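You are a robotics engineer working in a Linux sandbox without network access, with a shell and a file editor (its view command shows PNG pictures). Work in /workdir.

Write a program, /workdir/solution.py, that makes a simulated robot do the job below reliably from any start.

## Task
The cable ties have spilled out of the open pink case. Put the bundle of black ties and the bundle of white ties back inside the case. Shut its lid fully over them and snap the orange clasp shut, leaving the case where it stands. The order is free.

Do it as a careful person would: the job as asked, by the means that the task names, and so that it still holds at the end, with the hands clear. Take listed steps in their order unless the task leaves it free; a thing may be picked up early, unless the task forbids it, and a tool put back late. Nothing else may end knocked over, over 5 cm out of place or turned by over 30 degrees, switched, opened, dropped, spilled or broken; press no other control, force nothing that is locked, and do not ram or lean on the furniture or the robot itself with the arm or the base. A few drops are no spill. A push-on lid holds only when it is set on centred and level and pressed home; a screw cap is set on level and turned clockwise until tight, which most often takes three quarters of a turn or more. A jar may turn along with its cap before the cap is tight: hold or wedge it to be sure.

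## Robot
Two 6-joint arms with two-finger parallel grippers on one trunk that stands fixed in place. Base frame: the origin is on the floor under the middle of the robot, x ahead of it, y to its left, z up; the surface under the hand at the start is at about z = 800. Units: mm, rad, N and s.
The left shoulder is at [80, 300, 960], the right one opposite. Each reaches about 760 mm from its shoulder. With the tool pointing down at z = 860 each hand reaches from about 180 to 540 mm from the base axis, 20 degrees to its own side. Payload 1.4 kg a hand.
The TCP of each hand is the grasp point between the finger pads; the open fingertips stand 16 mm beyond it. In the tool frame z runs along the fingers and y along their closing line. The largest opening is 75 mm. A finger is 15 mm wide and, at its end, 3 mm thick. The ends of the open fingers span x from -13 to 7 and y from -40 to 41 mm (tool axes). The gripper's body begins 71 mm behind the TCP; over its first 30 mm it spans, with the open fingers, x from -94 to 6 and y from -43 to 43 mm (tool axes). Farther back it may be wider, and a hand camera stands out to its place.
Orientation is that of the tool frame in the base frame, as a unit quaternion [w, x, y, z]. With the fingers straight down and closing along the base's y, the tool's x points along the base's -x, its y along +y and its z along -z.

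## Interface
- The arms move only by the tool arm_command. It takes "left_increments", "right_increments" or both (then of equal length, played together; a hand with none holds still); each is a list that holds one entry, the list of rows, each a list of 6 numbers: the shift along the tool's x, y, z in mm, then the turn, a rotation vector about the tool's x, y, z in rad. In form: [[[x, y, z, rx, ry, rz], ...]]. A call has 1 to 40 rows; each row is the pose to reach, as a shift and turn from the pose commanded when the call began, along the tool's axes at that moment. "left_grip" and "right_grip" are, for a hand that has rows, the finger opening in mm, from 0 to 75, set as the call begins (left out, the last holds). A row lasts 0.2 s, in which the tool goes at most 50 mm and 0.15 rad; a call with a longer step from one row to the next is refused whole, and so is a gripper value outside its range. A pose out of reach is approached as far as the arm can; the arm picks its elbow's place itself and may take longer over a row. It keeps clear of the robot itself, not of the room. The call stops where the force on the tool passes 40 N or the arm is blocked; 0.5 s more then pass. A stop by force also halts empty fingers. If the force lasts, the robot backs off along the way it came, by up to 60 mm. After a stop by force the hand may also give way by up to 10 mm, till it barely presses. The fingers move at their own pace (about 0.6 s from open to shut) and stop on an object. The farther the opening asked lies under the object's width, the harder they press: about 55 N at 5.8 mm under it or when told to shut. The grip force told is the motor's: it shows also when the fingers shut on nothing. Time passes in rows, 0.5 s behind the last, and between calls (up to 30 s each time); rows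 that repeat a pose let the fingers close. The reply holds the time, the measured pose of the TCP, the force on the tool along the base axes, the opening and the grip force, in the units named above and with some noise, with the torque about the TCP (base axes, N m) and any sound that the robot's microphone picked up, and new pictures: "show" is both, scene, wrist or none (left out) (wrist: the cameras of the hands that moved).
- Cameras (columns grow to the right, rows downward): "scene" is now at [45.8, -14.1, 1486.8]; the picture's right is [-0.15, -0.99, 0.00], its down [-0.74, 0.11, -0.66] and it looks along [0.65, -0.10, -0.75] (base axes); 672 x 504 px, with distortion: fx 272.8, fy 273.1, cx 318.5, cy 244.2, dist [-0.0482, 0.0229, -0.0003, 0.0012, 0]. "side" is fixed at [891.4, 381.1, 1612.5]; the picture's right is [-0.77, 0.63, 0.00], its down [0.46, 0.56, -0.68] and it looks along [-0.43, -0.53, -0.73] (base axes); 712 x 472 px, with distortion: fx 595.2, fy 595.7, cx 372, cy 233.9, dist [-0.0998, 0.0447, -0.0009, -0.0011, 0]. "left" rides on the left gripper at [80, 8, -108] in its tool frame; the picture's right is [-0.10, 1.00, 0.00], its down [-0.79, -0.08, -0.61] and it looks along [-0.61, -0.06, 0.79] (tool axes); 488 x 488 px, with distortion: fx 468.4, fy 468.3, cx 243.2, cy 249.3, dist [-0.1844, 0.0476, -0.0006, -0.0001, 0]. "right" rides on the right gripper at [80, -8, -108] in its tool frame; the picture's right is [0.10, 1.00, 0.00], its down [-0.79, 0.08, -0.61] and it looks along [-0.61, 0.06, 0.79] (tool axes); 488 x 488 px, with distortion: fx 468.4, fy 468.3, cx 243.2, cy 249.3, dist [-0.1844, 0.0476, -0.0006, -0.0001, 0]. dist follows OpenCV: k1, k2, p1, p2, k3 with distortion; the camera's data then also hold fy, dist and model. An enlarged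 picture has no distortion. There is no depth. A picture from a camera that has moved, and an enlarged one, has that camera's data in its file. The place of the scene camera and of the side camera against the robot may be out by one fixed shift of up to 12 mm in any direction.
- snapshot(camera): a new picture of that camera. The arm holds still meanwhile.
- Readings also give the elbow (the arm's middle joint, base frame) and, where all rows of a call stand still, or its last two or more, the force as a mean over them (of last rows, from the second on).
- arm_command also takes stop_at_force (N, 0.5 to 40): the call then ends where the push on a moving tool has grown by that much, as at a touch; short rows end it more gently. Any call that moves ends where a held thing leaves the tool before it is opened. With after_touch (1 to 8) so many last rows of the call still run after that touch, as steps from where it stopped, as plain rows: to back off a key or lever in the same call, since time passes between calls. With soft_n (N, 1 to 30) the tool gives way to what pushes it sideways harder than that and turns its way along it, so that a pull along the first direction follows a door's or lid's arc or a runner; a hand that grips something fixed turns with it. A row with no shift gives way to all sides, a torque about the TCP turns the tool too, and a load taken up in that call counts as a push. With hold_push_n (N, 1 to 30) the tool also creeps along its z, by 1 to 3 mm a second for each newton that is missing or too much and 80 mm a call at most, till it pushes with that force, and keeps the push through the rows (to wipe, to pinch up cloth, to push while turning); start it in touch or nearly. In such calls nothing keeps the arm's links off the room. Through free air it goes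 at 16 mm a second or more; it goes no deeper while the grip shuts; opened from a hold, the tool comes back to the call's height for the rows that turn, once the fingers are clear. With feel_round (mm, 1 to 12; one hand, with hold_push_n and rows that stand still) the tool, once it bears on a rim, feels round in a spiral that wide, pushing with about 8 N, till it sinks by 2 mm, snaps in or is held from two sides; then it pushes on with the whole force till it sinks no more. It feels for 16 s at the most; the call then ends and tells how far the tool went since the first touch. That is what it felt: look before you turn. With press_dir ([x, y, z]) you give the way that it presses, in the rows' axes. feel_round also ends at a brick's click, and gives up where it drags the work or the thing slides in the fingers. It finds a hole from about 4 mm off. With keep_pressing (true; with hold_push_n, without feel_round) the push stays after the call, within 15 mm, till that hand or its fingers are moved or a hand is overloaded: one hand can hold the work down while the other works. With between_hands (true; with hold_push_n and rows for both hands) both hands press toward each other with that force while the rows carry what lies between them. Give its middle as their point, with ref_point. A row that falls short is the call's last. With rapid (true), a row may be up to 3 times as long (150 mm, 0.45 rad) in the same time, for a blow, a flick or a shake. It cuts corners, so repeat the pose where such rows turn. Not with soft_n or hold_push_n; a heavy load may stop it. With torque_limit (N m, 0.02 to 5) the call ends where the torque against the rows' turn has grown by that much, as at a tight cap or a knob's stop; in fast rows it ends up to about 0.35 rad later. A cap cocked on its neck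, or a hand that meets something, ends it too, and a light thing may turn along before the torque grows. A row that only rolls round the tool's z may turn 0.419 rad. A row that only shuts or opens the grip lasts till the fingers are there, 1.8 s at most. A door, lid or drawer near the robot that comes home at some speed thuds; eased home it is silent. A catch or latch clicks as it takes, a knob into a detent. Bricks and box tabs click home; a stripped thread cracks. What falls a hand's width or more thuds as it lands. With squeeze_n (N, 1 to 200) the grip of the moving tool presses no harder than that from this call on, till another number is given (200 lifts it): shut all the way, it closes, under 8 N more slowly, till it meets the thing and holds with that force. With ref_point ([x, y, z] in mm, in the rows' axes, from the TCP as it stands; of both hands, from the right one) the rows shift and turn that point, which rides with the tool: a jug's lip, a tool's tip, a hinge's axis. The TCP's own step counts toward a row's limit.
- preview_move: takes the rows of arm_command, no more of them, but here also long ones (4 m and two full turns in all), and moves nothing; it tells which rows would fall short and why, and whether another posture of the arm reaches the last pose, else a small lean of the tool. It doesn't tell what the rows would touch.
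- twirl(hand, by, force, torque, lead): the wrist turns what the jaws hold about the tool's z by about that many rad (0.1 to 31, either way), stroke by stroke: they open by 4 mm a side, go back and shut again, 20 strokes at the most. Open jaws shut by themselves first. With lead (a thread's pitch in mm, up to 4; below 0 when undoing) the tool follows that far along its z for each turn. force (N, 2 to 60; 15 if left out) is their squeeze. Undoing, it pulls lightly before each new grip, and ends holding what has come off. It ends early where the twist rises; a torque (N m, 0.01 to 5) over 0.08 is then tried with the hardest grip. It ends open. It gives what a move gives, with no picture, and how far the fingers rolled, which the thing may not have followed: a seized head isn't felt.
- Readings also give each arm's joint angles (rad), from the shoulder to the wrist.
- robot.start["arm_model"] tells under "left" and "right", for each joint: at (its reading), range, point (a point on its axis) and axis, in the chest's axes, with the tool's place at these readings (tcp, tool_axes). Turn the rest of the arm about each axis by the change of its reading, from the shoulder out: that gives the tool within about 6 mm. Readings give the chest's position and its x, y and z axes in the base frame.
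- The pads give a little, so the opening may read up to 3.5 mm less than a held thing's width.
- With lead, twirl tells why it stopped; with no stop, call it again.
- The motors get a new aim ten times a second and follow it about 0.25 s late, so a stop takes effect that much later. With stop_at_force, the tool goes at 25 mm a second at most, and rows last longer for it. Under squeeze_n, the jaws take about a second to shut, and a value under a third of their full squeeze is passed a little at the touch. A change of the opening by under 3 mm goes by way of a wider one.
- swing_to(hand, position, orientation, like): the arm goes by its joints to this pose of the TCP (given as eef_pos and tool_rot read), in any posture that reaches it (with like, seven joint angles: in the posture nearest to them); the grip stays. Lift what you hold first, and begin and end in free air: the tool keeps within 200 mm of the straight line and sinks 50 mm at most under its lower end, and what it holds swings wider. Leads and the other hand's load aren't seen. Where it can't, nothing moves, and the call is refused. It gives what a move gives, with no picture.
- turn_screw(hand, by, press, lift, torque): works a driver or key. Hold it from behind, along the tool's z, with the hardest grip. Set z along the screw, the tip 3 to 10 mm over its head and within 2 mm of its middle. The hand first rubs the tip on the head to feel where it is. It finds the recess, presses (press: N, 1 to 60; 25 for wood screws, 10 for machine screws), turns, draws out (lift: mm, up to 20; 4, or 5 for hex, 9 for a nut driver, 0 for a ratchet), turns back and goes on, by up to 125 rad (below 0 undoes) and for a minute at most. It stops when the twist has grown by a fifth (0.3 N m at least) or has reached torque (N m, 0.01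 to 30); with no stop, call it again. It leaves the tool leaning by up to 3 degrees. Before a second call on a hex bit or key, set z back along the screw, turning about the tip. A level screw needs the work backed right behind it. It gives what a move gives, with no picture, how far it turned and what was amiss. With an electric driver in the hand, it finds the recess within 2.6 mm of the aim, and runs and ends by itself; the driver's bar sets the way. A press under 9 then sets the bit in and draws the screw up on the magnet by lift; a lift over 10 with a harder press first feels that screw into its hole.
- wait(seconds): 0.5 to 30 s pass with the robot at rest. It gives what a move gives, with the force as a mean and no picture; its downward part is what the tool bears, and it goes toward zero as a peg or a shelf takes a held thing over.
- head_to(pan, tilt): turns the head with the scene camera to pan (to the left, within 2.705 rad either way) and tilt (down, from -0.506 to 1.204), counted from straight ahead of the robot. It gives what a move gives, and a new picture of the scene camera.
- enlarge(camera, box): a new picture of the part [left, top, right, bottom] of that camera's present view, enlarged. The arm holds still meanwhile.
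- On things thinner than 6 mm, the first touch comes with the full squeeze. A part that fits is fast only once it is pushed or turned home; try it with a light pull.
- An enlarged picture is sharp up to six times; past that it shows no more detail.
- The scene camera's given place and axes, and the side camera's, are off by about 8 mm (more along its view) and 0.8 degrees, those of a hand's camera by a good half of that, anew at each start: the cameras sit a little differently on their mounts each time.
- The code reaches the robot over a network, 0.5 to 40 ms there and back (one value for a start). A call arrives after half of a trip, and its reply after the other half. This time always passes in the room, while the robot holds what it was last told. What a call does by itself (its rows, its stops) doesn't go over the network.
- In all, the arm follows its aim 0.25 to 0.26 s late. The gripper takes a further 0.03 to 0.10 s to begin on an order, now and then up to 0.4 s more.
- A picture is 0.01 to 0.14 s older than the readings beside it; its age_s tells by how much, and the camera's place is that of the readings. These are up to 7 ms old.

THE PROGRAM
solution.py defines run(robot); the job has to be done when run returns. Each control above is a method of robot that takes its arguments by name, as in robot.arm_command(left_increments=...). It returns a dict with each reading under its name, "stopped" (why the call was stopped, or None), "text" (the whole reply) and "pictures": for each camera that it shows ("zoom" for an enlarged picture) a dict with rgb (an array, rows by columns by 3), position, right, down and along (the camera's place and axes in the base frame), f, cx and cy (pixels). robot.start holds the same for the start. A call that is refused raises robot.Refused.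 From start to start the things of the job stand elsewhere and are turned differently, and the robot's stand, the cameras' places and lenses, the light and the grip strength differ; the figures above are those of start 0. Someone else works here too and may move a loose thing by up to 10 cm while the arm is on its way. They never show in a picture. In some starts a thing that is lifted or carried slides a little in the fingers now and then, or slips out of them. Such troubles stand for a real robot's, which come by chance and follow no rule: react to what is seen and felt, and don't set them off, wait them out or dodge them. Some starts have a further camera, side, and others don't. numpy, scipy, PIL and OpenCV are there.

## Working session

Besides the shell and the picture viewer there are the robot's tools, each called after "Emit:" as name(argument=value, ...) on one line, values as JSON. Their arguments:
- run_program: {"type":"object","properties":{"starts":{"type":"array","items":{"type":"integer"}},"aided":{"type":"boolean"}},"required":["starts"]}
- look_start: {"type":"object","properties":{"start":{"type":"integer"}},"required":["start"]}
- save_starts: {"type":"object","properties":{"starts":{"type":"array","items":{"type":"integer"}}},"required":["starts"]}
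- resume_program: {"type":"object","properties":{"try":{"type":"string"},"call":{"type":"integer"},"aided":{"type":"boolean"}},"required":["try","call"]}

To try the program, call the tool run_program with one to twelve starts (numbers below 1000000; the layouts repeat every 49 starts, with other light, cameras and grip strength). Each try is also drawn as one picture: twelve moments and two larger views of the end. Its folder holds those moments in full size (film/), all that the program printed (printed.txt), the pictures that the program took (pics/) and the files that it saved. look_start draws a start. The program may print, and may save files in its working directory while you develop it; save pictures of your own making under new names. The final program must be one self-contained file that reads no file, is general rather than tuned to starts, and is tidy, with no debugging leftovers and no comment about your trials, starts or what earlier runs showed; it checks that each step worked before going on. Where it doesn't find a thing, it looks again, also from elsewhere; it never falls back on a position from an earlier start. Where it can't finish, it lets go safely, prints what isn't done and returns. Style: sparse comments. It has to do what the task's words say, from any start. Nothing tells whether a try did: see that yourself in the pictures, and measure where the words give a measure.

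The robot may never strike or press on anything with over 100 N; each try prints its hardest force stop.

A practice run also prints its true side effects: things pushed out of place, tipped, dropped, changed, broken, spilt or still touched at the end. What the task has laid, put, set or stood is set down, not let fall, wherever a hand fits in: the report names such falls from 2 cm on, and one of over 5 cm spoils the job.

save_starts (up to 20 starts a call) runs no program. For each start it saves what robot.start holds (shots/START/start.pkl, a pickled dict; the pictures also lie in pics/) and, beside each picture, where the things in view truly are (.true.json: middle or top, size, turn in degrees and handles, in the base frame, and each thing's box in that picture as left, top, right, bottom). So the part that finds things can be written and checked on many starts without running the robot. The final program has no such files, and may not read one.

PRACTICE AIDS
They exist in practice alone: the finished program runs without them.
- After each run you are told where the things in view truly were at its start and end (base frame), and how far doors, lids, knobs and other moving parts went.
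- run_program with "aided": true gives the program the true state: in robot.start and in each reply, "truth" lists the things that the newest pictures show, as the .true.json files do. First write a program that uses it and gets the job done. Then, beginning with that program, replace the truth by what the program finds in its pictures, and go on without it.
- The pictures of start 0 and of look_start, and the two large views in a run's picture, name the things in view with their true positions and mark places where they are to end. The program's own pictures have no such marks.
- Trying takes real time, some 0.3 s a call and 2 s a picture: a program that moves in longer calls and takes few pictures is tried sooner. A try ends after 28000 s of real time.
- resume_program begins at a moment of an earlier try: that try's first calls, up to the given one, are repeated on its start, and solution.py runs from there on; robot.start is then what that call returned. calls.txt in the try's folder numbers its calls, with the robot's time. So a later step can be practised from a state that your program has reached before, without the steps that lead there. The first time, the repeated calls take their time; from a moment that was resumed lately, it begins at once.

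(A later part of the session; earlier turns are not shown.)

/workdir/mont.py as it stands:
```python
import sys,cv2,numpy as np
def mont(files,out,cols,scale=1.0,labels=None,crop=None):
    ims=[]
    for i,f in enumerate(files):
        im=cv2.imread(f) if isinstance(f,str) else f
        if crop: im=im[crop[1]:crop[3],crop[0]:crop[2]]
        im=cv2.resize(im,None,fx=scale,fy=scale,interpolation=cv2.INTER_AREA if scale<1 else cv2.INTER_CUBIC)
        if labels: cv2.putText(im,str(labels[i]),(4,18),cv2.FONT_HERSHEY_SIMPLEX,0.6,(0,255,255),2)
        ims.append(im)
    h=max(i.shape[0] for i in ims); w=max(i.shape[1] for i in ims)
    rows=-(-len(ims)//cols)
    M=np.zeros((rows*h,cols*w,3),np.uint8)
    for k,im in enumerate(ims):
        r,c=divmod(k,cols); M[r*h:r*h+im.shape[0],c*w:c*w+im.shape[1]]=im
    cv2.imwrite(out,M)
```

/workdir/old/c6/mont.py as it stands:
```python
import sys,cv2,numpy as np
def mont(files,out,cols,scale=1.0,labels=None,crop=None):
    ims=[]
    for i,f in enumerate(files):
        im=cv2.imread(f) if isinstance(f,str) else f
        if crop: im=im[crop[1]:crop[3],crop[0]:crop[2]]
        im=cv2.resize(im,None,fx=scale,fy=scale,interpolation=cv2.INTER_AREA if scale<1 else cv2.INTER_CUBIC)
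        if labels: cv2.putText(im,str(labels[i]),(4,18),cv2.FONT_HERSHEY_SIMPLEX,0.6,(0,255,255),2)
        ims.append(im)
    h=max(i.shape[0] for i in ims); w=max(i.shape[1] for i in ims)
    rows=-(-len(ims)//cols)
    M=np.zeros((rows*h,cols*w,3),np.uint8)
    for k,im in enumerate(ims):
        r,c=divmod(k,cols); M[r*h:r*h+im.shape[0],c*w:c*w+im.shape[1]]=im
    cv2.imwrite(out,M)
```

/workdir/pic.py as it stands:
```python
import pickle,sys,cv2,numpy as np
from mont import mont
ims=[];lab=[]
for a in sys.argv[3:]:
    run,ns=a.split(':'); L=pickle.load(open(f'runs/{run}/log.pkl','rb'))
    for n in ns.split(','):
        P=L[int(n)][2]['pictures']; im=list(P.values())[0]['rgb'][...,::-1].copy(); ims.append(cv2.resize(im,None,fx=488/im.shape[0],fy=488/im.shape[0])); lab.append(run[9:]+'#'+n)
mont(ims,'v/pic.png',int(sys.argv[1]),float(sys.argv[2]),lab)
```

Emit:
run_program(starts=[44,27,23,33,40,43,25,46,42,15,35,5], aided=true)

```text
start 44: the program ran to its end; ended at 495 s after 157 calls; force stops 0; side effects: none; picture: runs/043_start44/film.png
truly, at the start (base frame, mm): black cable tie bundle middle [361.0, 3.0, 806.0], turned 26.0 degrees; pink case middle [623.0, -175.0, 818.0], turned -13.0 degrees; white cable tie bundle middle [647.0, 5.0, 806.0], turned -119.0 degrees; pink case lid middle [642.0, -95.0, 889.0], turned to 110.0 degrees (shut 0.0, open 110.0); orange case clasp middle [733.0, -200.0, 815.0], turned to 70.0 degrees (shut 0.0, open 70.0); wound stator middle [370.0, -329.0, 824.0], turned 178.0 degrees; wound stator middle [414.0, -330.0, 861.0], turned -92.0 degrees; wound stator middle [325.0, -422.0, 824.0], turned 179.0 degrees; wound stator middle [369.0, -421.0, 861.0], turned -88.0 degrees; wound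 stator middle [458.0, -329.0, 898.0], turned 179.0 degrees; green pen middle [292.0, 208.0, 804.0], turned -110.0 degrees; wound stator middle [413.0, -422.0, 898.0], turned -180.0 degrees; wound stator middle [458.0, -330.0, 824.0], turned -89.0 degrees; wound stator middle [413.0, -422.0, 824.0], turned 179.0 degrees; wound stator middle [457.0, -423.0, 861.0], turned 178.0 degrees; wound stator middle [502.0, -329.0, 861.0], turned 179.0 degrees
truly, at the end (base frame, mm): black cable tie bundle middle [625.0, -154.0, 810.0], turned -13.0 degrees; pink case middle [619.0, -173.0, 818.0], turned -15.0 degrees; white cable tie bundle middle [614.0, -195.0, 810.0], turned 164.0 degrees; pink case lid middle [619.0, -174.0, 841.0], turned to -0.0 degrees (shut 0.0, open 110.0); orange case clasp middle [719.0, -201.0, 829.0], turned to 0.0 degrees (shut 0.0, open 70.0); wound stator middle [372.0, -513.0, 898.0], turned 179.0 degrees; wound stator middle [416.0, -515.0, 935.0], turned 178.0 degrees; wound stator middle [413.0, -422.0, 898.0], turned -180.0 degrees; wound stator middle [329.0, -514.0, 861.0], turned 179.0 degrees; wound stator middle [459.0, -514.0, 972.0], turned 180.0 degrees; wound stator middle [369.0, -421.0, 861.0], turned -88.0 degrees; wound stator middle [457.0, -421.0, 935.0], turned 179.0 degrees; wound stator middle [325.0, -422.0, 824.0], turned 179.0 degrees; wound stator middle [285.0, -514.0, 824.0], turned -88.0 degrees; wound stator middle [402.0, -606.0, 935.0], turned -90.0 degrees; wound stator middle [501.0, -421.0, 972.0], turned 179.0 degrees
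truly, parts that move: pink case lid turns from 0 (shut) to 110 (open) degrees: 110 at the start, -0 to 110 on the way, -0 at the end; orange case clasp turns from 0 (shut) to 70 (open) degrees: 70 at the start, 0 to 70 on the way, 0 at the end; black-grip vice lever turns from 0 (shut) to 100 (open) degrees: 0 at the start, 0 to 0 on the way, 0 at the end; black-grip vice jaw slides from -14 (shut) to 2 (open) mm: -0 at the start, -0 to -0 on the way, -0 at the end

start 27: the program ran to its end; ended at 382 s after 138 calls; force stops 0; side effects: none; picture: runs/043_start27/film.png
truly, at the start (base frame, mm): black cable tie bundle middle [368.0, 5.0, 806.0], turned -20.0 degrees; pink case middle [408.0, -151.0, 818.0], turned -93.0 degrees; white cable tie bundle middle [603.0, 8.0, 806.0], turned 36.0 degrees; pink case lid middle [490.0, -156.0, 889.0], turned to 110.0 degrees (shut 0.0, open 110.0); orange case clasp middle [403.0, -263.0, 815.0], turned to 70.0 degrees (shut 0.0, open 70.0); wound stator middle [420.0, -379.0, 824.0], turned 178.0 degrees; wound stator middle [464.0, -380.0, 861.0], turned -92.0 degrees; wound stator middle [508.0, -379.0, 898.0], turned 179.0 degrees; wound stator middle [508.0, -380.0, 824.0], turned -89.0 degrees; green pen middle [283.0, 242.0, 804.0], turned -110.0 degrees; wound stator middle [552.0, -379.0, 861.0], turned 179.0 degrees; wound stator middle [419.0, -471.0, 861.0], turned -88.0 degrees; wound stator middle [552.0, -381.0, 935.0], turned 180.0 degrees; tally book middle [534.0, 208.0, 804.0], turned -172.0 degrees; wound stator middle [375.0, -472.0, 824.0], turned 179.0 degrees; wound stator middle [463.0, -472.0, 898.0], turned -180.0 degrees
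truly, at the end (base frame, mm): black cable tie bundle middle [431.0, -149.0, 810.0], turned 87.0 degrees; pink case middle [410.0, -150.0, 818.0], turned -92.0 degrees; white cable tie bundle middle [389.0, -162.0, 810.0], turned 89.0 degrees; pink case lid middle [409.0, -151.0, 841.0], turned to -0.0 degrees (shut 0.0, open 110.0); orange case clasp middle [406.0, -254.0, 829.0], turned to 0.0 degrees (shut 0.0, open 70.0); wound stator middle [419.0, -471.0, 861.0], turned -88.0 degrees; wound stator middle [463.0, -472.0, 898.0], turned -180.0 degrees; wound stator middle [422.0, -563.0, 898.0], turned 179.0 degrees; wound stator middle [375.0, -472.0, 824.0], turned 179.0 degrees; wound stator middle [379.0, -564.0, 861.0], turned 179.0 degrees; wound stator middle [466.0, -565.0, 935.0], turned 178.0 degrees; slotted stator middle [372.0, 550.0, 836.0], turned -149.0 degrees; wound stator middle [507.0, -471.0, 935.0], turned 179.0 degrees; wound stator middle [335.0, -564.0, 824.0], turned -88.0 degrees; wound stator middle [464.0, -380.0, 861.0], turned -92.0 degrees; wound stator middle [420.0, -379.0, 824.0], turned 178.0 degrees
truly, parts that move: pink case lid turns from 0 (shut) to 110 (open) degrees: 110 at the start, -0 to 110 on the way, -0 at the end; orange case clasp turns from 0 (shut) to 70 (open) degrees: 70 at the start, 0 to 70 on the way, 0 at the end; black-grip vice lever turns from 0 (shut) to 100 (open) degrees: 0 at the start, 0 to 0 on the way, 0 at the end; black-grip vice jaw slides from -14 (shut) to 2 (open) mm: -0 at the start, -0 to -0 on the way, -0 at the end

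start 23: the program ran to its end; ended at 415 s after 148 calls; force stops 0; side effects: none; picture: runs/043_start23/film.png
truly, at the start (base frame, mm): black cable tie bundle middle [335.0, -136.0, 806.0], turned -133.0 degrees; pink case middle [645.0, -211.0, 818.0], turned -10.0 degrees; white cable tie bundle middle [480.0, -93.0, 806.0], turned -77.0 degrees; pink case lid middle [661.0, -130.0, 889.0], turned to 110.0 degrees (shut 0.0, open 110.0); orange case clasp middle [756.0, -231.0, 815.0], turned to 70.0 degrees (shut 0.0, open 70.0); wound stator middle [370.0, -379.0, 824.0], turned 178.0 degrees; wound stator middle [414.0, -380.0, 861.0], turned -92.0 degrees; wound stator middle [458.0, -379.0, 898.0], turned 179.0 degrees; wound stator middle [458.0, -380.0, 824.0], turned -89.0 degrees; wound stator middle [325.0, -472.0, 824.0], turned 179.0 degrees; wound stator middle [369.0, -471.0, 861.0], turned -88.0 degrees; green pen middle [292.0, 155.0, 804.0], turned -110.0 degrees; wound stator middle [413.0, -472.0, 898.0], turned -180.0 degrees; wound stator middle [413.0, -472.0, 824.0], turned 179.0 degrees; wound stator middle [502.0, -379.0, 861.0], turned 179.0 degrees; wound stator middle [502.0, -381.0, 935.0], turned 180.0 degrees
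truly, at the end (base frame, mm): black cable tie bundle middle [646.0, -193.0, 810.0], turned 165.0 degrees; pink case middle [639.0, -215.0, 818.0], turned -13.0 degrees; white cable tie bundle middle [634.0, -231.0, 810.0], turned 164.0 degrees; pink case lid middle [640.0, -215.0, 841.0], turned to -0.0 degrees (shut 0.0, open 110.0); orange case clasp middle [740.0, -239.0, 829.0], turned to 0.0 degrees (shut 0.0, open 70.0); wound stator middle [413.0, -472.0, 898.0], turned -180.0 degrees; wound stator middle [369.0, -471.0, 861.0], turned -88.0 degrees; wound stator middle [372.0, -563.0, 898.0], turned 179.0 degrees; wound stator middle [416.0, -565.0, 935.0], turned 178.0 degrees; wound stator middle [457.0, -471.0, 935.0], turned 179.0 degrees; wound stator middle [329.0, -564.0, 861.0], turned 179.0 degrees; wound stator middle [459.0, -564.0, 972.0], turned 180.0 degrees; wound stator middle [325.0, -472.0, 824.0], turned 179.0 degrees; wound stator middle [501.0, -471.0, 972.0], turned 179.0 degrees; slotted stator middle [322.0, 550.0, 836.0], turned -149.0 degrees; wound stator middle [414.0, -380.0, 861.0], turned -92.0 degrees
truly, parts that move: pink case lid turns from 0 (shut) to 110 (open) degrees: 110 at the start, -0 to 110 on the way, -0 at the end; orange case clasp turns from 0 (shut) to 70 (open) degrees: 70 at the start, 0 to 70 on the way, 0 at the end; black-grip vice lever turns from 0 (shut) to 100 (open) degrees: 0 at the start, 0 to 0 on the way, 0 at the end; black-grip vice jaw slides from -14 (shut) to 2 (open) mm: -0 at the start, -0 to -0 on the way, -0 at the end

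start 33: the program ran to its end; ended at 607 s after 183 calls; force stops 0; side effects: none; picture: runs/043_start33/film.png
truly, at the start (base frame, mm): black cable tie bundle middle [502.0, -7.0, 806.0], turned -85.0 degrees; pink case middle [650.0, -166.0, 818.0], turned -15.0 degrees; white cable tie bundle middle [611.0, -17.0, 806.0], turned 38.0 degrees; pink case lid middle [672.0, -86.0, 889.0], turned to 110.0 degrees (shut 0.0, open 110.0); orange case clasp middle [759.0, -194.0, 815.0], turned to 70.0 degrees (shut 0.0, open 70.0); wound stator middle [470.0, -329.0, 824.0], turned 178.0 degrees; green pen middle [392.0, 238.0, 804.0], turned -110.0 degrees; wound stator middle [514.0, -330.0, 861.0], turned -92.0 degrees; wound stator middle [425.0, -422.0, 824.0], turned 179.0 degrees; wound stator middle [469.0, -421.0, 861.0], turned -88.0 degrees; wound stator middle [558.0, -329.0, 898.0], turned 179.0 degrees; wound stator middle [513.0, -422.0, 898.0], turned -180.0 degrees; wound stator middle [558.0, -330.0, 824.0], turned -89.0 degrees; wound stator middle [557.0, -423.0, 861.0], turned 178.0 degrees; wound stator middle [557.0, -421.0, 935.0], turned 179.0 degrees; wound stator middle [602.0, -329.0, 861.0], turned 179.0 degrees
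truly, at the end (base frame, mm): black cable tie bundle middle [642.0, -181.0, 810.0], turned 160.0 degrees; pink case middle [645.0, -164.0, 818.0], turned -18.0 degrees; white cable tie bundle middle [650.0, -142.0, 817.0], turned -18.0 degrees; pink case lid middle [646.0, -165.0, 841.0], turned to -0.0 degrees (shut 0.0, open 110.0); orange case clasp middle [745.0, -196.0, 829.0], turned to 0.0 degrees (shut 0.0, open 70.0); wound stator middle [429.0, -514.0, 861.0], turned 179.0 degrees; wound stator middle [472.0, -513.0, 898.0], turned 179.0 degrees; wound stator middle [385.0, -514.0, 824.0], turned -88.0 degrees; wound stator middle [469.0, -421.0, 861.0], turned -88.0 degrees; wound stator middle [425.0, -422.0, 824.0], turned 179.0 degrees; wound stator middle [516.0, -515.0, 935.0], turned 178.0 degrees; wound stator middle [513.0, -422.0, 898.0], turned -180.0 degrees; wound stator middle [414.0, -605.0, 861.0], turned -179.0 degrees; wound stator middle [458.0, -606.0, 898.0], turned 180.0 degrees; wound stator middle [370.0, -607.0, 824.0], turned 179.0 degrees; wound stator middle [559.0, -514.0, 972.0], turned 180.0 degrees
truly, parts that move: pink case lid turns from 0 (shut) to 110 (open) degrees: 110 at the start, -0 to 110 on the way, -0 at the end; orange case clasp turns from 0 (shut) to 70 (open) degrees: 70 at the start, 0 to 70 on the way, 0 at the end; black-grip vice lever turns from 0 (shut) to 100 (open) degrees: 0 at the start, 0 to 0 on the way, 0 at the end

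start 40: the program ran to its end; ended at 743 s after 227 calls; force stops 0; side effects: none; picture: runs/043_start40/film.png
truly, at the start (base frame, mm): black cable tie bundle middle [328.0, -88.0, 806.0], turned 125.0 degrees; pink case middle [625.0, -212.0, 818.0], turned 29.0 degrees; white cable tie bundle middle [647.0, -34.0, 806.0], turned -93.0 degrees; pink case lid middle [585.0, -140.0, 889.0], turned to 110.0 degrees (shut 0.0, open 110.0); orange case clasp middle [723.0, -157.0, 815.0], turned to 70.0 degrees (shut 0.0, open 70.0); wound stator middle [370.0, -379.0, 824.0], turned 178.0 degrees; wound stator middle [414.0, -380.0, 861.0], turned -92.0 degrees; wound stator middle [458.0, -379.0, 898.0], turned 179.0 degrees; green pen middle [292.0, 185.0, 804.0], turned -110.0 degrees; wound stator middle [458.0, -380.0, 824.0], turned -89.0 degrees; wound stator middle [325.0, -472.0, 824.0], turned 179.0 degrees; wound stator middle [369.0, -471.0, 861.0], turned -88.0 degrees; wound stator middle [413.0, -472.0, 898.0], turned -180.0 degrees; wound stator middle [413.0, -472.0, 824.0], turned 179.0 degrees; wound stator middle [502.0, -379.0, 861.0], turned 179.0 degrees; wound stator middle [502.0, -381.0, 935.0], turned 180.0 degrees
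truly, at the end (base frame, mm): black cable tie bundle middle [626.0, -217.0, 810.0], turned 25.0 degrees; pink case middle [617.0, -196.0, 818.0], turned 23.0 degrees; white cable tie bundle middle [616.0, -180.0, 810.0], turned -157.0 degrees; pink case lid middle [618.0, -197.0, 841.0], turned to -0.0 degrees (shut 0.0, open 110.0); orange case clasp middle [712.0, -155.0, 829.0], turned to 0.0 degrees (shut 0.0, open 70.0); wound stator middle [413.0, -472.0, 898.0], turned -180.0 degrees; wound stator middle [369.0, -471.0, 861.0], turned -88.0 degrees; wound stator middle [457.0, -471.0, 935.0], turned 179.0 degrees; wound stator middle [372.0, -563.0, 898.0], turned 179.0 degrees; wound stator middle [416.0, -565.0, 935.0], turned 178.0 degrees; wound stator middle [325.0, -472.0, 824.0], turned 179.0 degrees; wound stator middle [329.0, -564.0, 861.0], turned 179.0 degrees; wound stator middle [459.0, -564.0, 972.0], turned 180.0 degrees; wound stator middle [414.0, -380.0, 861.0], turned -92.0 degrees; wound stator middle [501.0, -471.0, 972.0], turned 179.0 degrees; wound stator middle [458.0, -379.0, 898.0], turned 179.0 degrees
truly, parts that move: pink case lid turns from 0 (shut) to 110 (open) degrees: 110 at the start, -0 to 110 on the way, -0 at the end; orange case clasp turns from 0 (shut) to 70 (open) degrees: 70 at the start, 0 to 70 on the way, 0 at the end; black-grip vice lever turns from 0 (shut) to 100 (open) degrees: 0 at the start, 0 to 0 on the way, 0 at the end; black-grip vice jaw slides from -14 (shut) to 2 (open) mm: -0 at the start, -0 to -0 on the way, -0 at the end

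start 43: the program ran to its end; ended at 498 s after 161 calls; force stops 0; side effects: none; picture: runs/043_start43/film.png
truly, at the start (base frame, mm): black cable tie bundle middle [324.0, 48.0, 806.0], turned 12.0 degrees; pink case middle [598.0, -207.0, 818.0], turned 7.0 degrees; white cable tie bundle middle [732.0, -56.0, 806.0], turned -69.0 degrees; pink case lid middle [590.0, -125.0, 889.0], turned to 110.0 degrees (shut 0.0, open 110.0); orange case clasp middle [710.0, -194.0, 815.0], turned to 70.0 degrees (shut 0.0, open 70.0); wound stator middle [420.0, -329.0, 824.0], turned 178.0 degrees; wound stator middle [464.0, -330.0, 861.0], turned -92.0 degrees; wound stator middle [508.0, -329.0, 898.0], turned 179.0 degrees; wound stator middle [419.0, -421.0, 861.0], turned -88.0 degrees; wound stator middle [508.0, -330.0, 824.0], turned -89.0 degrees; wound stator middle [375.0, -422.0, 824.0], turned 179.0 degrees; wound stator middle [463.0, -422.0, 898.0], turned -180.0 degrees; wound stator middle [463.0, -422.0, 824.0], turned 179.0 degrees; green pen middle [342.0, 178.0, 804.0], turned -110.0 degrees; wound stator middle [552.0, -329.0, 861.0], turned 179.0 degrees; wound stator middle [507.0, -423.0, 861.0], turned 178.0 degrees
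truly, at the end (base frame, mm): black cable tie bundle middle [601.0, -226.0, 810.0], turned 5.0 degrees; pink case middle [598.0, -209.0, 818.0], turned 6.0 degrees; white cable tie bundle middle [600.0, -187.0, 810.0], turned 6.0 degrees; pink case lid middle [599.0, -209.0, 841.0], turned to -0.0 degrees (shut 0.0, open 110.0); orange case clasp middle [701.0, -197.0, 829.0], turned to 0.1 degrees (shut 0.0, open 70.0); wound stator middle [422.0, -513.0, 898.0], turned 179.0 degrees; wound stator middle [379.0, -514.0, 861.0], turned 179.0 degrees; wound stator middle [466.0, -515.0, 935.0], turned 178.0 degrees; wound stator middle [419.0, -421.0, 861.0], turned -88.0 degrees; wound stator middle [463.0, -422.0, 898.0], turned -180.0 degrees; wound stator middle [335.0, -514.0, 824.0], turned -88.0 degrees; wound stator middle [375.0, -422.0, 824.0], turned 179.0 degrees; wound stator middle [509.0, -514.0, 972.0], turned 180.0 degrees; wound stator middle [408.0, -606.0, 898.0], turned 180.0 degrees; wound stator middle [507.0, -421.0, 935.0], turned 179.0 degrees; wound stator middle [364.0, -605.0, 861.0], turned -179.0 degrees
truly, parts that move: pink case lid turns from 0 (shut) to 110 (open) degrees: 110 at the start, -0 to 110 on the way, -0 at the end; orange case clasp turns from 0 (shut) to 70 (open) degrees: 70 at the start, 0 to 70 on the way, 0.1 at the end; black-grip vice lever turns from 0 (shut) to 100 (open) degrees: 0 at the start, 0 to 0 on the way, 0 at the end; black-grip vice jaw slides from -14 (shut) to 2 (open) mm: -0 at the start, -0 to -0 on the way, -0 at the end

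start 25: the program ran to its end; ended at 467 s after 159 calls; force stops 0; side effects: none; picture: runs/043_start25/film.png
truly, at the start (base frame, mm): black cable tie bundle middle [438.0, -15.0, 806.0], turned -9.0 degrees; pink case middle [620.0, -163.0, 818.0], turned -1.0 degrees; white cable tie bundle middle [690.0, 34.0, 806.0], turned -109.0 degrees; pink case lid middle [622.0, -80.0, 889.0], turned to 110.0 degrees (shut 0.0, open 110.0); orange case clasp middle [732.0, -164.0, 815.0], turned to 70.0 degrees (shut 0.0, open 70.0); wound stator middle [420.0, -329.0, 824.0], turned 178.0 degrees; wound stator middle [464.0, -330.0, 861.0], turned -92.0 degrees; green pen middle [342.0, 240.0, 804.0], turned -110.0 degrees; wound stator middle [508.0, -329.0, 898.0], turned 179.0 degrees; wound stator middle [419.0, -421.0, 861.0], turned -88.0 degrees; wound stator middle [508.0, -330.0, 824.0], turned -89.0 degrees; wound stator middle [375.0, -422.0, 824.0], turned 179.0 degrees; wound stator middle [463.0, -422.0, 898.0], turned -180.0 degrees; wound stator middle [463.0, -422.0, 824.0], turned 179.0 degrees; wound stator middle [552.0, -329.0, 861.0], turned 179.0 degrees; wound stator middle [507.0, -423.0, 861.0], turned 178.0 degrees
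truly, at the end (base frame, mm): black cable tie bundle middle [621.0, -150.0, 810.0], turned -1.0 degrees; pink case middle [620.0, -167.0, 818.0], turned -1.0 degrees; white cable tie bundle middle [618.0, -190.0, 810.0], turned 180.0 degrees; pink case lid middle [621.0, -168.0, 841.0], turned to -0.0 degrees (shut 0.0, open 110.0); orange case clasp middle [724.0, -168.0, 829.0], turned to 0.0 degrees (shut 0.0, open 70.0); wound stator middle [422.0, -513.0, 898.0], turned 179.0 degrees; wound stator middle [379.0, -514.0, 861.0], turned 179.0 degrees; wound stator middle [466.0, -515.0, 935.0], turned 178.0 degrees; wound stator middle [419.0, -421.0, 861.0], turned -88.0 degrees; wound stator middle [463.0, -422.0, 898.0], turned -180.0 degrees; wound stator middle [335.0, -514.0, 824.0], turned -88.0 degrees; wound stator middle [375.0, -422.0, 824.0], turned 179.0 degrees; wound stator middle [509.0, -514.0, 972.0], turned 180.0 degrees; wound stator middle [408.0, -606.0, 898.0], turned 180.0 degrees; wound stator middle [507.0, -421.0, 935.0], turned 179.0 degrees; wound stator middle [364.0, -605.0, 861.0], turned -179.0 degrees
truly, parts that move: pink case lid turns from 0 (shut) to 110 (open) degrees: 110 at the start, -0 to 110 on the way, -0 at the end; orange case clasp turns from 0 (shut) to 70 (open) degrees: 70 at the start, 0 to 70 on the way, 0 at the end; black-grip vice lever turns from 0 (shut) to 100 (open) degrees: 0 at the start, 0 to 0 on the way, 0 at the end; black-grip vice jaw slides from -14 (shut) to 2 (open) mm: -0 at the start, -0 to -0 on the way, -0 at the end

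start 46: the program ran to its end; ended at 584 s after 198 calls; force stops 0; side effects: none; picture: runs/043_start46/film.png
truly, at the start (base frame, mm): black cable tie bundle middle [372.0, 24.0, 806.0], turned 43.0 degrees; pink case middle [547.0, -126.0, 818.0], turned -89.0 degrees; white cable tie bundle middle [530.0, 24.0, 806.0], turned 22.0 degrees; pink case lid middle [630.0, -126.0, 889.0], turned to 110.0 degrees (shut 0.0, open 110.0); orange case clasp middle [548.0, -238.0, 815.0], turned to 70.0 degrees (shut 0.0, open 70.0); wound stator middle [420.0, -329.0, 824.0], turned 178.0 degrees; wound stator middle [464.0, -330.0, 861.0], turned -92.0 degrees; green pen middle [342.0, 258.0, 804.0], turned -110.0 degrees; wound stator middle [508.0, -329.0, 898.0], turned 179.0 degrees; wound stator middle [419.0, -421.0, 861.0], turned -88.0 degrees; wound stator middle [508.0, -330.0, 824.0], turned -89.0 degrees; wound stator middle [375.0, -422.0, 824.0], turned 179.0 degrees; wound stator middle [463.0, -422.0, 898.0], turned -180.0 degrees; wound stator middle [463.0, -422.0, 824.0], turned 179.0 degrees; wound stator middle [552.0, -329.0, 861.0], turned 179.0 degrees; wound stator middle [507.0, -423.0, 861.0], turned 178.0 degrees
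truly, at the end (base frame, mm): black cable tie bundle middle [532.0, -133.0, 810.0], turned -88.0 degrees; pink case middle [552.0, -128.0, 818.0], turned -88.0 degrees; white cable tie bundle middle [575.0, -131.0, 810.0], turned 88.0 degrees; pink case lid middle [551.0, -129.0, 841.0], turned to -0.0 degrees (shut 0.0, open 110.0); orange case clasp middle [555.0, -232.0, 829.0], turned to 0.1 degrees (shut 0.0, open 70.0); wound stator middle [422.0, -513.0, 898.0], turned 179.0 degrees; wound stator middle [379.0, -514.0, 861.0], turned 179.0 degrees; wound stator middle [466.0, -515.0, 935.0], turned 178.0 degrees; wound stator middle [419.0, -421.0, 861.0], turned -88.0 degrees; wound stator middle [335.0, -514.0, 824.0], turned -88.0 degrees; wound stator middle [463.0, -422.0, 898.0], turned -180.0 degrees; wound stator middle [375.0, -422.0, 824.0], turned 179.0 degrees; wound stator middle [509.0, -514.0, 972.0], turned 180.0 degrees; wound stator middle [408.0, -606.0, 898.0], turned 180.0 degrees; wound stator middle [507.0, -421.0, 935.0], turned 179.0 degrees; wound stator middle [364.0, -605.0, 861.0], turned -179.0 degrees
truly, parts that move: pink case lid turns from 0 (shut) to 110 (open) degrees: 110 at the start, -0 to 110 on the way, -0 at the end; orange case clasp turns from 0 (shut) to 70 (open) degrees: 70 at the start, 0.1 to 70 on the way, 0.1 at the end; black-grip vice lever turns from 0 (shut) to 100 (open) degrees: 0 at the start, 0 to 0 on the way, 0 at the end

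start 42: the program ran to its end; ended at 397 s after 128 calls; force stops 0; side effects: none; picture: runs/043_start42/film.png
truly, at the start (base frame, mm): black cable tie bundle middle [377.0, 68.0, 806.0], turned -84.0 degrees; pink case middle [702.0, -129.0, 818.0], turned -103.0 degrees; white cable tie bundle middle [726.0, 66.0, 806.0], turned -102.0 degrees; pink case lid middle [782.0, -148.0, 889.0], turned to 110.0 degrees (shut 0.0, open 110.0); orange case clasp middle [677.0, -239.0, 815.0], turned to 70.0 degrees (shut 0.0, open 70.0); wound stator middle [470.0, -329.0, 824.0], turned 178.0 degrees; green pen middle [340.0, 292.0, 804.0], turned -110.0 degrees; wound stator middle [514.0, -330.0, 861.0], turned -92.0 degrees; wound stator middle [425.0, -422.0, 824.0], turned 179.0 degrees; wound stator middle [469.0, -421.0, 861.0], turned -88.0 degrees; wound stator middle [558.0, -329.0, 898.0], turned 179.0 degrees; wound stator middle [513.0, -422.0, 898.0], turned -180.0 degrees; wound stator middle [558.0, -330.0, 824.0], turned -89.0 degrees; wound stator middle [513.0, -422.0, 824.0], turned 179.0 degrees; wound stator middle [557.0, -423.0, 861.0], turned 178.0 degrees; wound stator middle [557.0, -421.0, 935.0], turned 179.0 degrees
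truly, at the end (base frame, mm): black cable tie bundle middle [736.0, -133.0, 810.0], turned -103.0 degrees; pink case middle [701.0, -129.0, 818.0], turned -103.0 degrees; white cable tie bundle middle [714.0, -127.0, 816.0], turned -103.0 degrees; pink case lid middle [781.0, -148.0, 889.0], turned to 110.0 degrees (shut 0.0, open 110.0); orange case clasp middle [676.0, -238.0, 815.0], turned to 70.0 degrees (shut 0.0, open 70.0); wound stator middle [470.0, -329.0, 824.0], turned 178.0 degrees; wound stator middle [514.0, -330.0, 861.0], turned -92.0 degrees; green pen middle [340.0, 292.0, 804.0], turned -110.0 degrees; wound stator middle [558.0, -329.0, 898.0], turned 179.0 degrees; wound stator middle [425.0, -422.0, 824.0], turned 179.0 degrees; wound stator middle [469.0, -421.0, 861.0], turned -88.0 degrees; wound stator middle [513.0, -422.0, 898.0], turned -180.0 degrees; slotted stator middle [422.0, 600.0, 836.0], turned -149.0 degrees; wound stator middle [602.0, -331.0, 935.0], turned 180.0 degrees; wound stator middle [558.0, -330.0, 824.0], turned -89.0 degrees; wound stator middle [557.0, -421.0, 935.0], turned 179.0 degrees
truly, parts that move: pink case lid turns from 0 (shut) to 110 (open) degrees: 110 at the start, 110 to 110 on the way, 110 at the end; orange case clasp turns from 0 (shut) to 70 (open) degrees: 70 at the start, 70 to 70 on the way, 70 at the end; black-grip vice lever turns from 0 (shut) to 100 (open) degrees: 0 at the start, 0 to 0 on the way, 0 at the end; black-grip vice jaw slides from -14 (shut) to 2 (open) mm: -0 at the start, -0 to -0 on the way, -0 at the end
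Stopped: the white bundle was not found. Not done: putting the bundles in, shutting the lid, shutting the clasp.

start 15: the program ran to its end; ended at 745 s after 248 calls; force stops 0; side effects: none; picture: runs/043_start15/film.png
truly, at the start (base frame, mm): black cable tie bundle middle [318.0, 52.0, 806.0], turned -71.0 degrees; pink case middle [589.0, -83.0, 818.0], turned -98.0 degrees; white cable tie bundle middle [555.0, 155.0, 806.0], turned -158.0 degrees; pink case lid middle [671.0, -95.0, 889.0], turned to 110.0 degrees (shut 0.0, open 110.0); orange case clasp middle [573.0, -194.0, 815.0], turned to 70.0 degrees (shut 0.0, open 70.0); wound stator middle [375.0, -372.0, 824.0], turned 179.0 degrees; wound stator middle [420.0, -279.0, 824.0], turned 178.0 degrees; green pen middle [307.0, 342.0, 804.0], turned -110.0 degrees; wound stator middle [419.0, -371.0, 861.0], turned -88.0 degrees; wound stator middle [464.0, -280.0, 861.0], turned -92.0 degrees; wound stator middle [463.0, -372.0, 898.0], turned -180.0 degrees; wound stator middle [335.0, -464.0, 824.0], turned -88.0 degrees; wound stator middle [379.0, -464.0, 861.0], turned 179.0 degrees; tally book middle [559.0, 308.0, 804.0], turned -172.0 degrees; wound stator middle [463.0, -372.0, 824.0], turned 179.0 degrees; wound stator middle [422.0, -463.0, 898.0], turned 179.0 degrees
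truly, at the end (base frame, mm): black cable tie bundle middle [625.0, -82.0, 810.0], turned -93.0 degrees; pink case middle [603.0, -81.0, 818.0], turned -92.0 degrees; white cable tie bundle middle [583.0, -68.0, 810.0], turned -102.0 degrees; pink case lid middle [602.0, -82.0, 841.0], turned to -0.0 degrees (shut 0.0, open 110.0); orange case clasp middle [598.0, -185.0, 829.0], turned to 0.2 degrees (shut 0.0, open 70.0); wound stator middle [422.0, -463.0, 898.0], turned 179.0 degrees; wound stator middle [379.0, -464.0, 861.0], turned 179.0 degrees; wound stator middle [466.0, -465.0, 935.0], turned 178.0 degrees; wound stator middle [335.0, -464.0, 824.0], turned -88.0 degrees; wound stator middle [408.0, -556.0, 898.0], turned 180.0 degrees; wound stator middle [364.0, -555.0, 861.0], turned -179.0 degrees; wound stator middle [419.0, -371.0, 861.0], turned -88.0 degrees; wound stator middle [452.0, -556.0, 935.0], turned -90.0 degrees; wound stator middle [509.0, -464.0, 972.0], turned 180.0 degrees; wound stator middle [463.0, -372.0, 898.0], turned -180.0 degrees; wound stator middle [375.0, -372.0, 824.0], turned 179.0 degrees
truly, parts that move: pink case lid turns from 0 (shut) to 110 (open) degrees: 110 at the start, -0 to 110 on the way, -0 at the end; orange case clasp turns from 0 (shut) to 70 (open) degrees: 70 at the start, 0.1 to 70 on the way, 0.2 at the end; black-grip vice lever turns from 0 (shut) to 100 (open) degrees: 0 at the start, 0 to 0 on the way, 0 at the end; black-grip vice jaw slides from -14 (shut) to 2 (open) mm: -0 at the start, -0 to -0 on the way, -0 at the end

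start 35: the program ran to its end; ended at 522 s after 168 calls; force stops 0; side effects: none; picture: runs/043_start35/film.png
truly, at the start (base frame, mm): black cable tie bundle middle [375.0, 19.0, 806.0], turned -179.0 degrees; pink case middle [523.0, -136.0, 818.0], turned -88.0 degrees; white cable tie bundle middle [610.0, 66.0, 806.0], turned -180.0 degrees; pink case lid middle [606.0, -134.0, 889.0], turned to 110.0 degrees (shut 0.0, open 110.0); orange case clasp middle [527.0, -248.0, 815.0], turned to 70.0 degrees (shut 0.0, open 70.0); green pen middle [359.0, 292.0, 804.0], turned -110.0 degrees; wound stator middle [470.0, -329.0, 824.0], turned 178.0 degrees; wound stator middle [514.0, -330.0, 861.0], turned -92.0 degrees; wound stator middle [425.0, -422.0, 824.0], turned 179.0 degrees; wound stator middle [469.0, -421.0, 861.0], turned -88.0 degrees; wound stator middle [558.0, -329.0, 898.0], turned 179.0 degrees; wound stator middle [513.0, -422.0, 898.0], turned -180.0 degrees; wound stator middle [558.0, -330.0, 824.0], turned -89.0 degrees; wound stator middle [513.0, -422.0, 824.0], turned 179.0 degrees; wound stator middle [557.0, -423.0, 861.0], turned 178.0 degrees; wound stator middle [557.0, -421.0, 935.0], turned 179.0 degrees
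truly, at the end (base frame, mm): black cable tie bundle middle [508.0, -137.0, 810.0], turned -88.0 degrees; pink case middle [528.0, -138.0, 818.0], turned -87.0 degrees; white cable tie bundle middle [553.0, -134.0, 810.0], turned 96.0 degrees; pink case lid middle [528.0, -139.0, 841.0], turned to -0.0 degrees (shut 0.0, open 110.0); orange case clasp middle [533.0, -242.0, 829.0], turned to 0.0 degrees (shut 0.0, open 70.0); wound stator middle [429.0, -514.0, 861.0], turned 179.0 degrees; wound stator middle [472.0, -513.0, 898.0], turned 179.0 degrees; wound stator middle [385.0, -514.0, 824.0], turned -88.0 degrees; wound stator middle [469.0, -421.0, 861.0], turned -88.0 degrees; wound stator middle [425.0, -422.0, 824.0], turned 179.0 degrees; wound stator middle [516.0, -515.0, 935.0], turned 178.0 degrees; wound stator middle [513.0, -422.0, 898.0], turned -180.0 degrees; wound stator middle [414.0, -605.0, 861.0], turned -179.0 degrees; wound stator middle [458.0, -606.0, 898.0], turned 180.0 degrees; wound stator middle [370.0, -607.0, 824.0], turned 179.0 degrees; green pen middle [359.0, 292.0, 804.0], turned -110.0 degrees
truly, parts that move: pink case lid turns from 0 (shut) to 110 (open) degrees: 110 at the start, -0 to 110 on the way, -0 at the end; orange case clasp turns from 0 (shut) to 70 (open) degrees: 70 at the start, 0 to 70 on the way, 0 at the end; black-grip vice lever turns from 0 (shut) to 100 (open) degrees: 0 at the start, 0 to 0 on the way, 0 at the end

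start 5: the program ran to its end; ended at 387 s after 128 calls; force stops 0; side effects: none; picture: runs/043_start5/film.png
truly, at the start (base frame, mm): black cable tie bundle middle [423.0, 109.0, 806.0], turned 158.0 degrees; pink case middle [590.0, -187.0, 818.0], turned -114.0 degrees; white cable tie bundle middle [687.0, 56.0, 806.0], turned 178.0 degrees; pink case lid middle [665.0, -221.0, 889.0], turned to 110.0 degrees (shut 0.0, open 110.0); orange case clasp middle [544.0, -290.0, 815.0], turned to 70.0 degrees (shut 0.0, open 70.0); green pen middle [380.0, 242.0, 804.0], turned -110.0 degrees; wound stator middle [420.0, -379.0, 824.0], turned 178.0 degrees; wound stator middle [464.0, -380.0, 861.0], turned -92.0 degrees; wound stator middle [508.0, -379.0, 898.0], turned 179.0 degrees; wound stator middle [508.0, -380.0, 824.0], turned -89.0 degrees; wound stator middle [552.0, -379.0, 861.0], turned 179.0 degrees; wound stator middle [419.0, -471.0, 861.0], turned -88.0 degrees; wound stator middle [552.0, -381.0, 935.0], turned 180.0 degrees; wound stator middle [375.0, -472.0, 824.0], turned 179.0 degrees; wound stator middle [463.0, -472.0, 898.0], turned -180.0 degrees; wound stator middle [463.0, -472.0, 824.0], turned 179.0 degrees
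truly, at the end (base frame, mm): black cable tie bundle middle [613.0, -185.0, 810.0], turned -113.0 degrees; pink case middle [593.0, -177.0, 818.0], turned -112.0 degrees; white cable tie bundle middle [614.0, -182.0, 822.0], turned 77.0 degrees; pink case lid middle [592.0, -178.0, 841.0], turned to -0.0 degrees (shut 0.0, open 110.0); orange case clasp middle [554.0, -274.0, 829.0], turned to 0.4 degrees (shut 0.0, open 70.0); wound stator middle [419.0, -471.0, 861.0], turned -88.0 degrees; wound stator middle [463.0, -472.0, 898.0], turned -180.0 degrees; wound stator middle [422.0, -563.0, 898.0], turned 179.0 degrees; wound stator middle [379.0, -564.0, 861.0], turned 179.0 degrees; wound stator middle [375.0, -472.0, 824.0], turned 179.0 degrees; wound stator middle [466.0, -565.0, 935.0], turned 178.0 degrees; wound stator middle [507.0, -471.0, 935.0], turned 179.0 degrees; wound stator middle [335.0, -564.0, 824.0], turned -88.0 degrees; slotted stator middle [372.0, 550.0, 836.0], turned -149.0 degrees; wound stator middle [464.0, -380.0, 861.0], turned -92.0 degrees; wound stator middle [509.0, -564.0, 972.0], turned 180.0 degrees
truly, parts that move: pink case lid turns from 0 (shut) to 110 (open) degrees: 110 at the start, -0 to 110 on the way, -0 at the end; orange case clasp turns from 0 (shut) to 70 (open) degrees: 70 at the start, 0.4 to 70 on the way, 0.4 at the end; black-grip vice lever turns from 0 (shut) to 100 (open) degrees: 0 at the start, 0 to 0 on the way, 0 at the end
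```

```bash
cd /workdir && cut -c1-190 runs/043_start42/log.txt | head -70; python3 sm.py 043
```

```text
#4 survey black [376.25  61.88 806.  ] 0.88
#4 survey white [726.51  60.11 806.  ] 0.81
#4 plan_carry right [-1.39 -0.37 -0.01  0.28 -0.48  0.24  4.56 25.92  2.01 -0.04 -0.01 -0.7   0.68] 9.2
#7 look case 1032 0.98 [ 0.1 -0.1  0. ] [110.4  71.8] gaze -0.83
#10 look case 1028 1.0 [-0.   0.4  0. ] [109.5  70.4] gaze -0.77
#10 plan_carry right [ 2.91 -0.46  0.   -0.02 -0.07  0.1   0.45 22.43  0.17 -0.   -0.   -0.72  0.79] 5.3
#13 look for black [-2.8  0.1  0. ] 0.86
#13 exact [ 1.39 -0.46  0.   -0.02 -0.07  0.09  0.45 21.91  0.   -0.   -0.   -0.72  0.79] 5.2
#18 gripped 25.0 [-1.3 -0.9 -3.8]
#22 look case 600 0.94 [ 0.6 -2.2  0. ] [110.2  70. ] gaze -0.83
#22 lay [-0.17 22.83  0.   -0.03 -0.   -0.72  0.74] 3.6102535628052643 INHAND [10. -3.  3.] yaw 0 tilt 61
#25 in place 0.007
#31 release 25.0 [ 0.5 -0.  -2. ] INHAND [10.  1.  2.] yaw 0 tilt 41
#33 plan_look right  6.2
#36 look case 904 1.0 [-2.2  2.6  0. ] [109.8  69.5] gaze -0.78
#36 inside black [-3.4 32.7  9. ] -1 0.86 TRUE [-3. 31. 10.] yaw -1 tilt 0
#36 inside white [-120.9  -36.4   30.4] -16 0.31 TRUE [-196.  -20.    6.] yaw 1 tilt 0
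#36 plan_carry right [-44.45  -0.83  -0.25   0.01   4.99   0.89 -10.8  -26.88   6.13  -0.3   -0.07  -0.51   0.56] 273.5
#36 plan_move right [-33.07  -0.99  -0.25   0.03  -2.96   0.74  44.33  56.34   1.6 ] 173.8
#36 plan_drag right [  2.32  -0.04 190.     0.96  -0.    -1.45] 11.5
#36 after draw [501.91   4.66 829.66] 8.438338607455215
#39 look for white [ 34.4  70.4 -24.4] 0.61
#39 plan_carry right [-40.02  -0.74  -0.25  -0.4   -1.55   0.86  -9.61  -5.49  10.19  -0.3   -0.06  -0.92   0.86] 582.4
#39 plan_move right [-56.    -0.89  -0.25  -0.28   2.93   1.    58.97 -16.85   1.65] 498.4
#39 plan_drag left [ -2.58   0.06 188.26   0.93   0.09  -1.49] 15.6
#43 look case 916 1.0 [-0.1  0.   0. ] [111.8  69.6] gaze -0.76
#46 look case 1140 1.0 [0.  0.9 0. ] [110.1  71.2] gaze -0.84
#46 plan_drag left [ -0.36   0.   190.     0.86  -0.02  -1.77] 14.7
#46 after draw [539.98  22.82 806.  ] 7.996653924860908
#49 look for white [-1.2  0.7  0. ] 0.8
#59 survey black [735.   -63.22 833.12] 0.24
#59 survey white [546.75  22.8  806.  ] 0.81
#59 plan_carry right [12.56 -0.76 -0.   -0.03  0.06  0.29  0.1  16.25  0.   -0.03  0.   -0.57  0.88] 8.5
#62 look for white [-1.4  0.3  0. ] 0.81
#62 exact [12.56 -0.76 -0.   -0.03 -0.    0.28  0.14 16.25  0.   -0.03  0.   -0.62  0.85] 8.4
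#71 gripped 24.9 [-0.8  0.8 -0.7]
#75 look case 576 1.0 [0.5 0.5 0. ] [110.5  72.1] gaze -0.92
#75 lay [-0.42 17.74  0.   -0.02  0.   -0.58  0.84] 4.955545320520071 INHAND [ 7. -3.  1.] yaw 1 tilt 73
#78 in place 0.01
#83 release 24.9 [ 1.3 -0.1  2.5] INHAND [ 8. -1.  1.] yaw 0 tilt 34
#85 plan_look right  7.0
#88 look case 776 0.98 [-0.7 -0.4  0. ] [109.5  70.9] gaze -0.83
#88 inside black [ 26.8 -55.4   6. ] 1 0.15 TRUE [-4. 35. 10.] yaw 0 tilt 0
#88 inside white [-8.2 15.2  9. ] -1 0.19 TRUE [-5. 12. 16.] yaw 0 tilt 35
#91 survey black [ 644.1  -124.94  806.  ] 0.14
#91 survey white [684.29 268.66 806.  ] 0.34
#91 plan_look right  6.2
#94 look case 848 1.0 [-0.8  3.1  0. ] [109.5  70.7] gaze -0.77
#94 inside black [ 77.3 -55.6  37.1] 26 0.12 TRUE [-4. 35. 10.] yaw 0 tilt 0
#94 inside white [ 74.2 -59.5   6. ] 17 0.12 TRUE [-5. 12. 16.] yaw 0 tilt 35
#94 plan_look right  4.2
#97 look for white [ -2.7 -79.    0. ] 0.16
#97 plan_look right  21.4
#100 look for white [-60.5  72.    0. ] 0.18
#100 plan_look right  3.6
#103 look for white [-76.1  70.2   0. ] 0.16
#103 plan_look right  7.2
#106 look for white [ 3.  92.9 31.1] 0.08
#106 plan_look right  7.8
#109 look for white [-108.7  -44.8   20.1] 0.11
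#109 plan_look right  5.3
#112 look for white [-46.1 -79.9   0. ] 0.16
#112 plan_look right  8.4
#115 look for white [-55.5  -3.    0. ] 0.23
#115 plan_look right  4.0
#118 look for white [-15.   98.8   0. ] 0.17
#118 plan_look right  2.2
#121 look for white [ 84.5 -21.6   0. ] 0.16
#121 plan_look right  4.9
#124 look for white [145.   54.6   0. ] 0.22
043_start27 c1 G25 R c7 G0 c4 G25 R [#82thud] lid0 share7r share9r cl70 h(7,1.0) cl1 h(2,0.8) cl3 h(5,0.8) cl2 S1 
043_start42 c5 G25 R draw draw c8 G25 R ? ? ? ? ? ? ? ? ? ? ? Stopped: the white bundle was not found. Not done: putting t
043_start5 c6 G0 c3 G25 R c15 G25 R [#90thud] lid1 share13r cl73 h(9,0.7) cl13 h(2,0.8) cl1 S2 
043_start23 c5 G25 R c6 G25 R [#70thud] lid-0 sl sl sl share18r share33r cl74 h(26,2.0) cl0 h(1,0.8) cl1 S-1 sl sl 
043_start25 c4 G25 R draw c7 G25 R [#86thud] lid-0 sl sl sl share18r cl76 h(31,2.1) cl1 h(1,0.8) cl2 S-2 sl sl 
043_start43 c6 G25 R draw c9 G25 R [#91thud] lid-0 sl sl share25r cl74 h(29,2.0) cl-0 h(2,0.8) nofit#138 cl0 cl0 cl-1 S-1 sl sl 
043_start44 c4 G25 R draw c5 G25 R [#91thud] lid0 sl sl sl share15r cl71 h(13,2.0) cl-0 h(2,0.7) cl1 S-1 sl sl 
043_start35 c4 G25 R c10 G0 c11 G25 R [#83thud] lid0 share30r share32r cl9 cl16 h(14,1.2) cl21 cl65 h(37,1.2) cl44 h(31,1.3) cl30 h(27,1.3) cl14 h(10,1.2) cl3 h(6,0.9) cl1 S1 
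043_start33 c4 G25 R draw ? draw ? c16 G11 R [#102thud] lid0 sl sl sl share18r share30r cl71 h(17,2.0) cl-0 h(1,0.8) cl0 S-1 sl sl sl 
043_start46 c2 G0 c3 G25 R c6 G25 R [#81thud] lid1 share18r share18r cl73 h(16,1.9) cl61 h(13,1.7) cl57 h(19,1.6) cl54 h(27,1.6) cl41 h(15,1.3) cl27 h(13,1.3) cl18 h(12,1.2) S12 share17r cl13 h(2,0.8) cl2 S1 
043_start40 c3 G0 c5 G25 R draw c5 G25 R [#99thud] lid-0 sl sl sl share17l cl71 h(16,0.7) cl43 h(12,0.6) cl32 h(11,0.5) cl24 h(17,0.5) cl18 h(23,0.5) cl11 S10 share9r cl11 h(2,0.8) cl1 S-1 sl sl 
043_start15 c2 G0 c3 G25 R c10 G25 c9 G24 R [#149thud] lid1 share22r share21r cl71 h(19,1.8) cl70 h(24,1.3) cl17 h(10,1.1) cl61 h(26,1.6) cl56 S57 share30r cl56 h(15,1.3) cl49 h(18,1.4) cl8 h(4,0.8) cl1 S2 
```

```bash
cd /workdir && python3 pic.py 3 0.9 043_start42:36,88,94; grep -E "inside" runs/043_start33/log.txt runs/043_start5/log.txt | cut -c1-150; cut -c1-200 runs/043_start33/log.txt | sed -n 14,45p
```

```text
runs/043_start33/log.txt:#36 inside black [  0.4 -14.    9. ] -5 0.74 TRUE [  3. -14.  10.] yaw -5 tilt 0
runs/043_start33/log.txt:#36 inside white [ 56.6 -62.5   6. ] 15 0.15 TRUE [-76. 134.   6.] yaw 53 tilt 0
runs/043_start33/log.txt:#94 inside black [  1.4 -15.5   9. ] -3 0.82 TRUE [  2. -16.  10.] yaw -3 tilt 0
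runs/043_start33/log.txt:#94 inside white [ 5.5 22.8  9. ] -1 0.81 TRUE [-2. 23. 17.] yaw 0 tilt 90
runs/043_start5/log.txt:#50 inside black [-0.2 20.3  9. ] -1 0.84 TRUE [-1. 22. 10.] yaw -1 tilt 0
runs/043_start5/log.txt:#50 inside white [33.6 57.  37.1] -40 0.1 TRUE [-261.  -10.    6.] yaw -68 tilt 0
runs/043_start5/log.txt:#83 inside black [43.1 60.3 37.1] -41 0.09 TRUE [-0. 22. 10.] yaw -1 tilt 0
runs/043_start5/log.txt:#83 inside white [-11.4  27.8   9. ] 9 0.48 TRUE [-5. 22. 22.] yaw 9 tilt 0
#33 plan_look right  4.9
#36 look case 740 1.0 [-1.1 -2.5  0. ] [110.   70.2] gaze -0.66
#36 inside black [  0.4 -14.    9. ] -5 0.74 TRUE [  3. -14.  10.] yaw -5 tilt 0
#36 inside white [ 56.6 -62.5   6. ] 15 0.15 TRUE [-76. 134.   6.] yaw 53 tilt 0
#36 plan_carry right [-46.41  -0.92  -0.25  -0.08   5.26   0.    -0.27  23.76   5.57  -0.01   0.     0.4    0.16] 22.1
#36 plan_move right [32.   -0.82 -0.25 -0.45  0.05  0.44 -0.25  0.5   1.23] 16.7
#36 plan_drag right [  2.04  -0.11 175.15   0.91  -0.31  -1.34] 6.5
#36 after draw [434.19  18.04 806.  ] 7.49194407009443
#39 look for white [ 2.7 -2.   0. ] 0.51
#42 look for white [-1.3 -2.3  0. ] 0.82
#52 survey black [ 573.77 -156.01  831.39] 0.35
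#52 survey white [603.96 -14.41 806.  ] 0.82
#52 plan_carry right [-45.7   -0.92  -0.25  -0.17   5.39   0.28  -0.07  21.27   7.64  -0.     0.02   0.21   0.21] 23.5
#52 plan_move right [36.64 -0.84 -0.25 -0.45  0.07  0.34 -0.43 -0.    0.75] 17.8
#52 plan_drag right [  0.19  -0.13 163.39   0.83  -0.45  -1.23] 7.1
#52 after draw [444.26  20.11 806.  ] 7.491944070094474
#55 look for white [ 1.7 -4.1  0. ] 0.51
#58 look for white [-0.1  2.5  0. ] 0.75
#68 survey black [ 573.42 -156.24  831.39] 0.35
#68 survey white [598.71  -2.63 806.  ] 0.79
#68 plan_carry right [-46.76  -0.91  -0.24  -0.02   0.07   0.2    0.13  20.76   0.    -0.04  -0.     0.31   0.27] 15.9
#71 look for white [-3.3 -5.7  0. ] 0.63
#71 exact [-47.87  -0.91  -0.24   0.     0.07   0.19  -0.07  20.72   0.    -0.03   0.     0.31   0.25] 15.9
#77 gripped 11.1 [ 1.8  1.5 -0. ]
#81 look case 872 1.0 [ 2.6 -0.3  0. ] [107.9  70.6] gaze -0.78
#81 lay [-0.07 20.72  0.   -0.03 -0.    0.31  0.24] 3.3238569078510505 INHAND [-1.  5.  4.] yaw 0 tilt 61
#84 in place 0.02
#89 release 11.0 [ 0.3 -0.1 -0.4] INHAND [3. 6. 8.] yaw 0 tilt 86
#91 plan_look right  5.2
#94 look case 812 1.0 [-1.8  1.8  0. ] [108.4  70.6] gaze -0.77
#94 inside black [  1.4 -15.5   9. ] -3 0.82 TRUE [  2. -16.  10.] yaw -3 tilt 0
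#94 inside white [ 5.5 22.8  9. ] -1 0.81 TRUE [-2. 23. 17.] yaw 0 tilt 90
```

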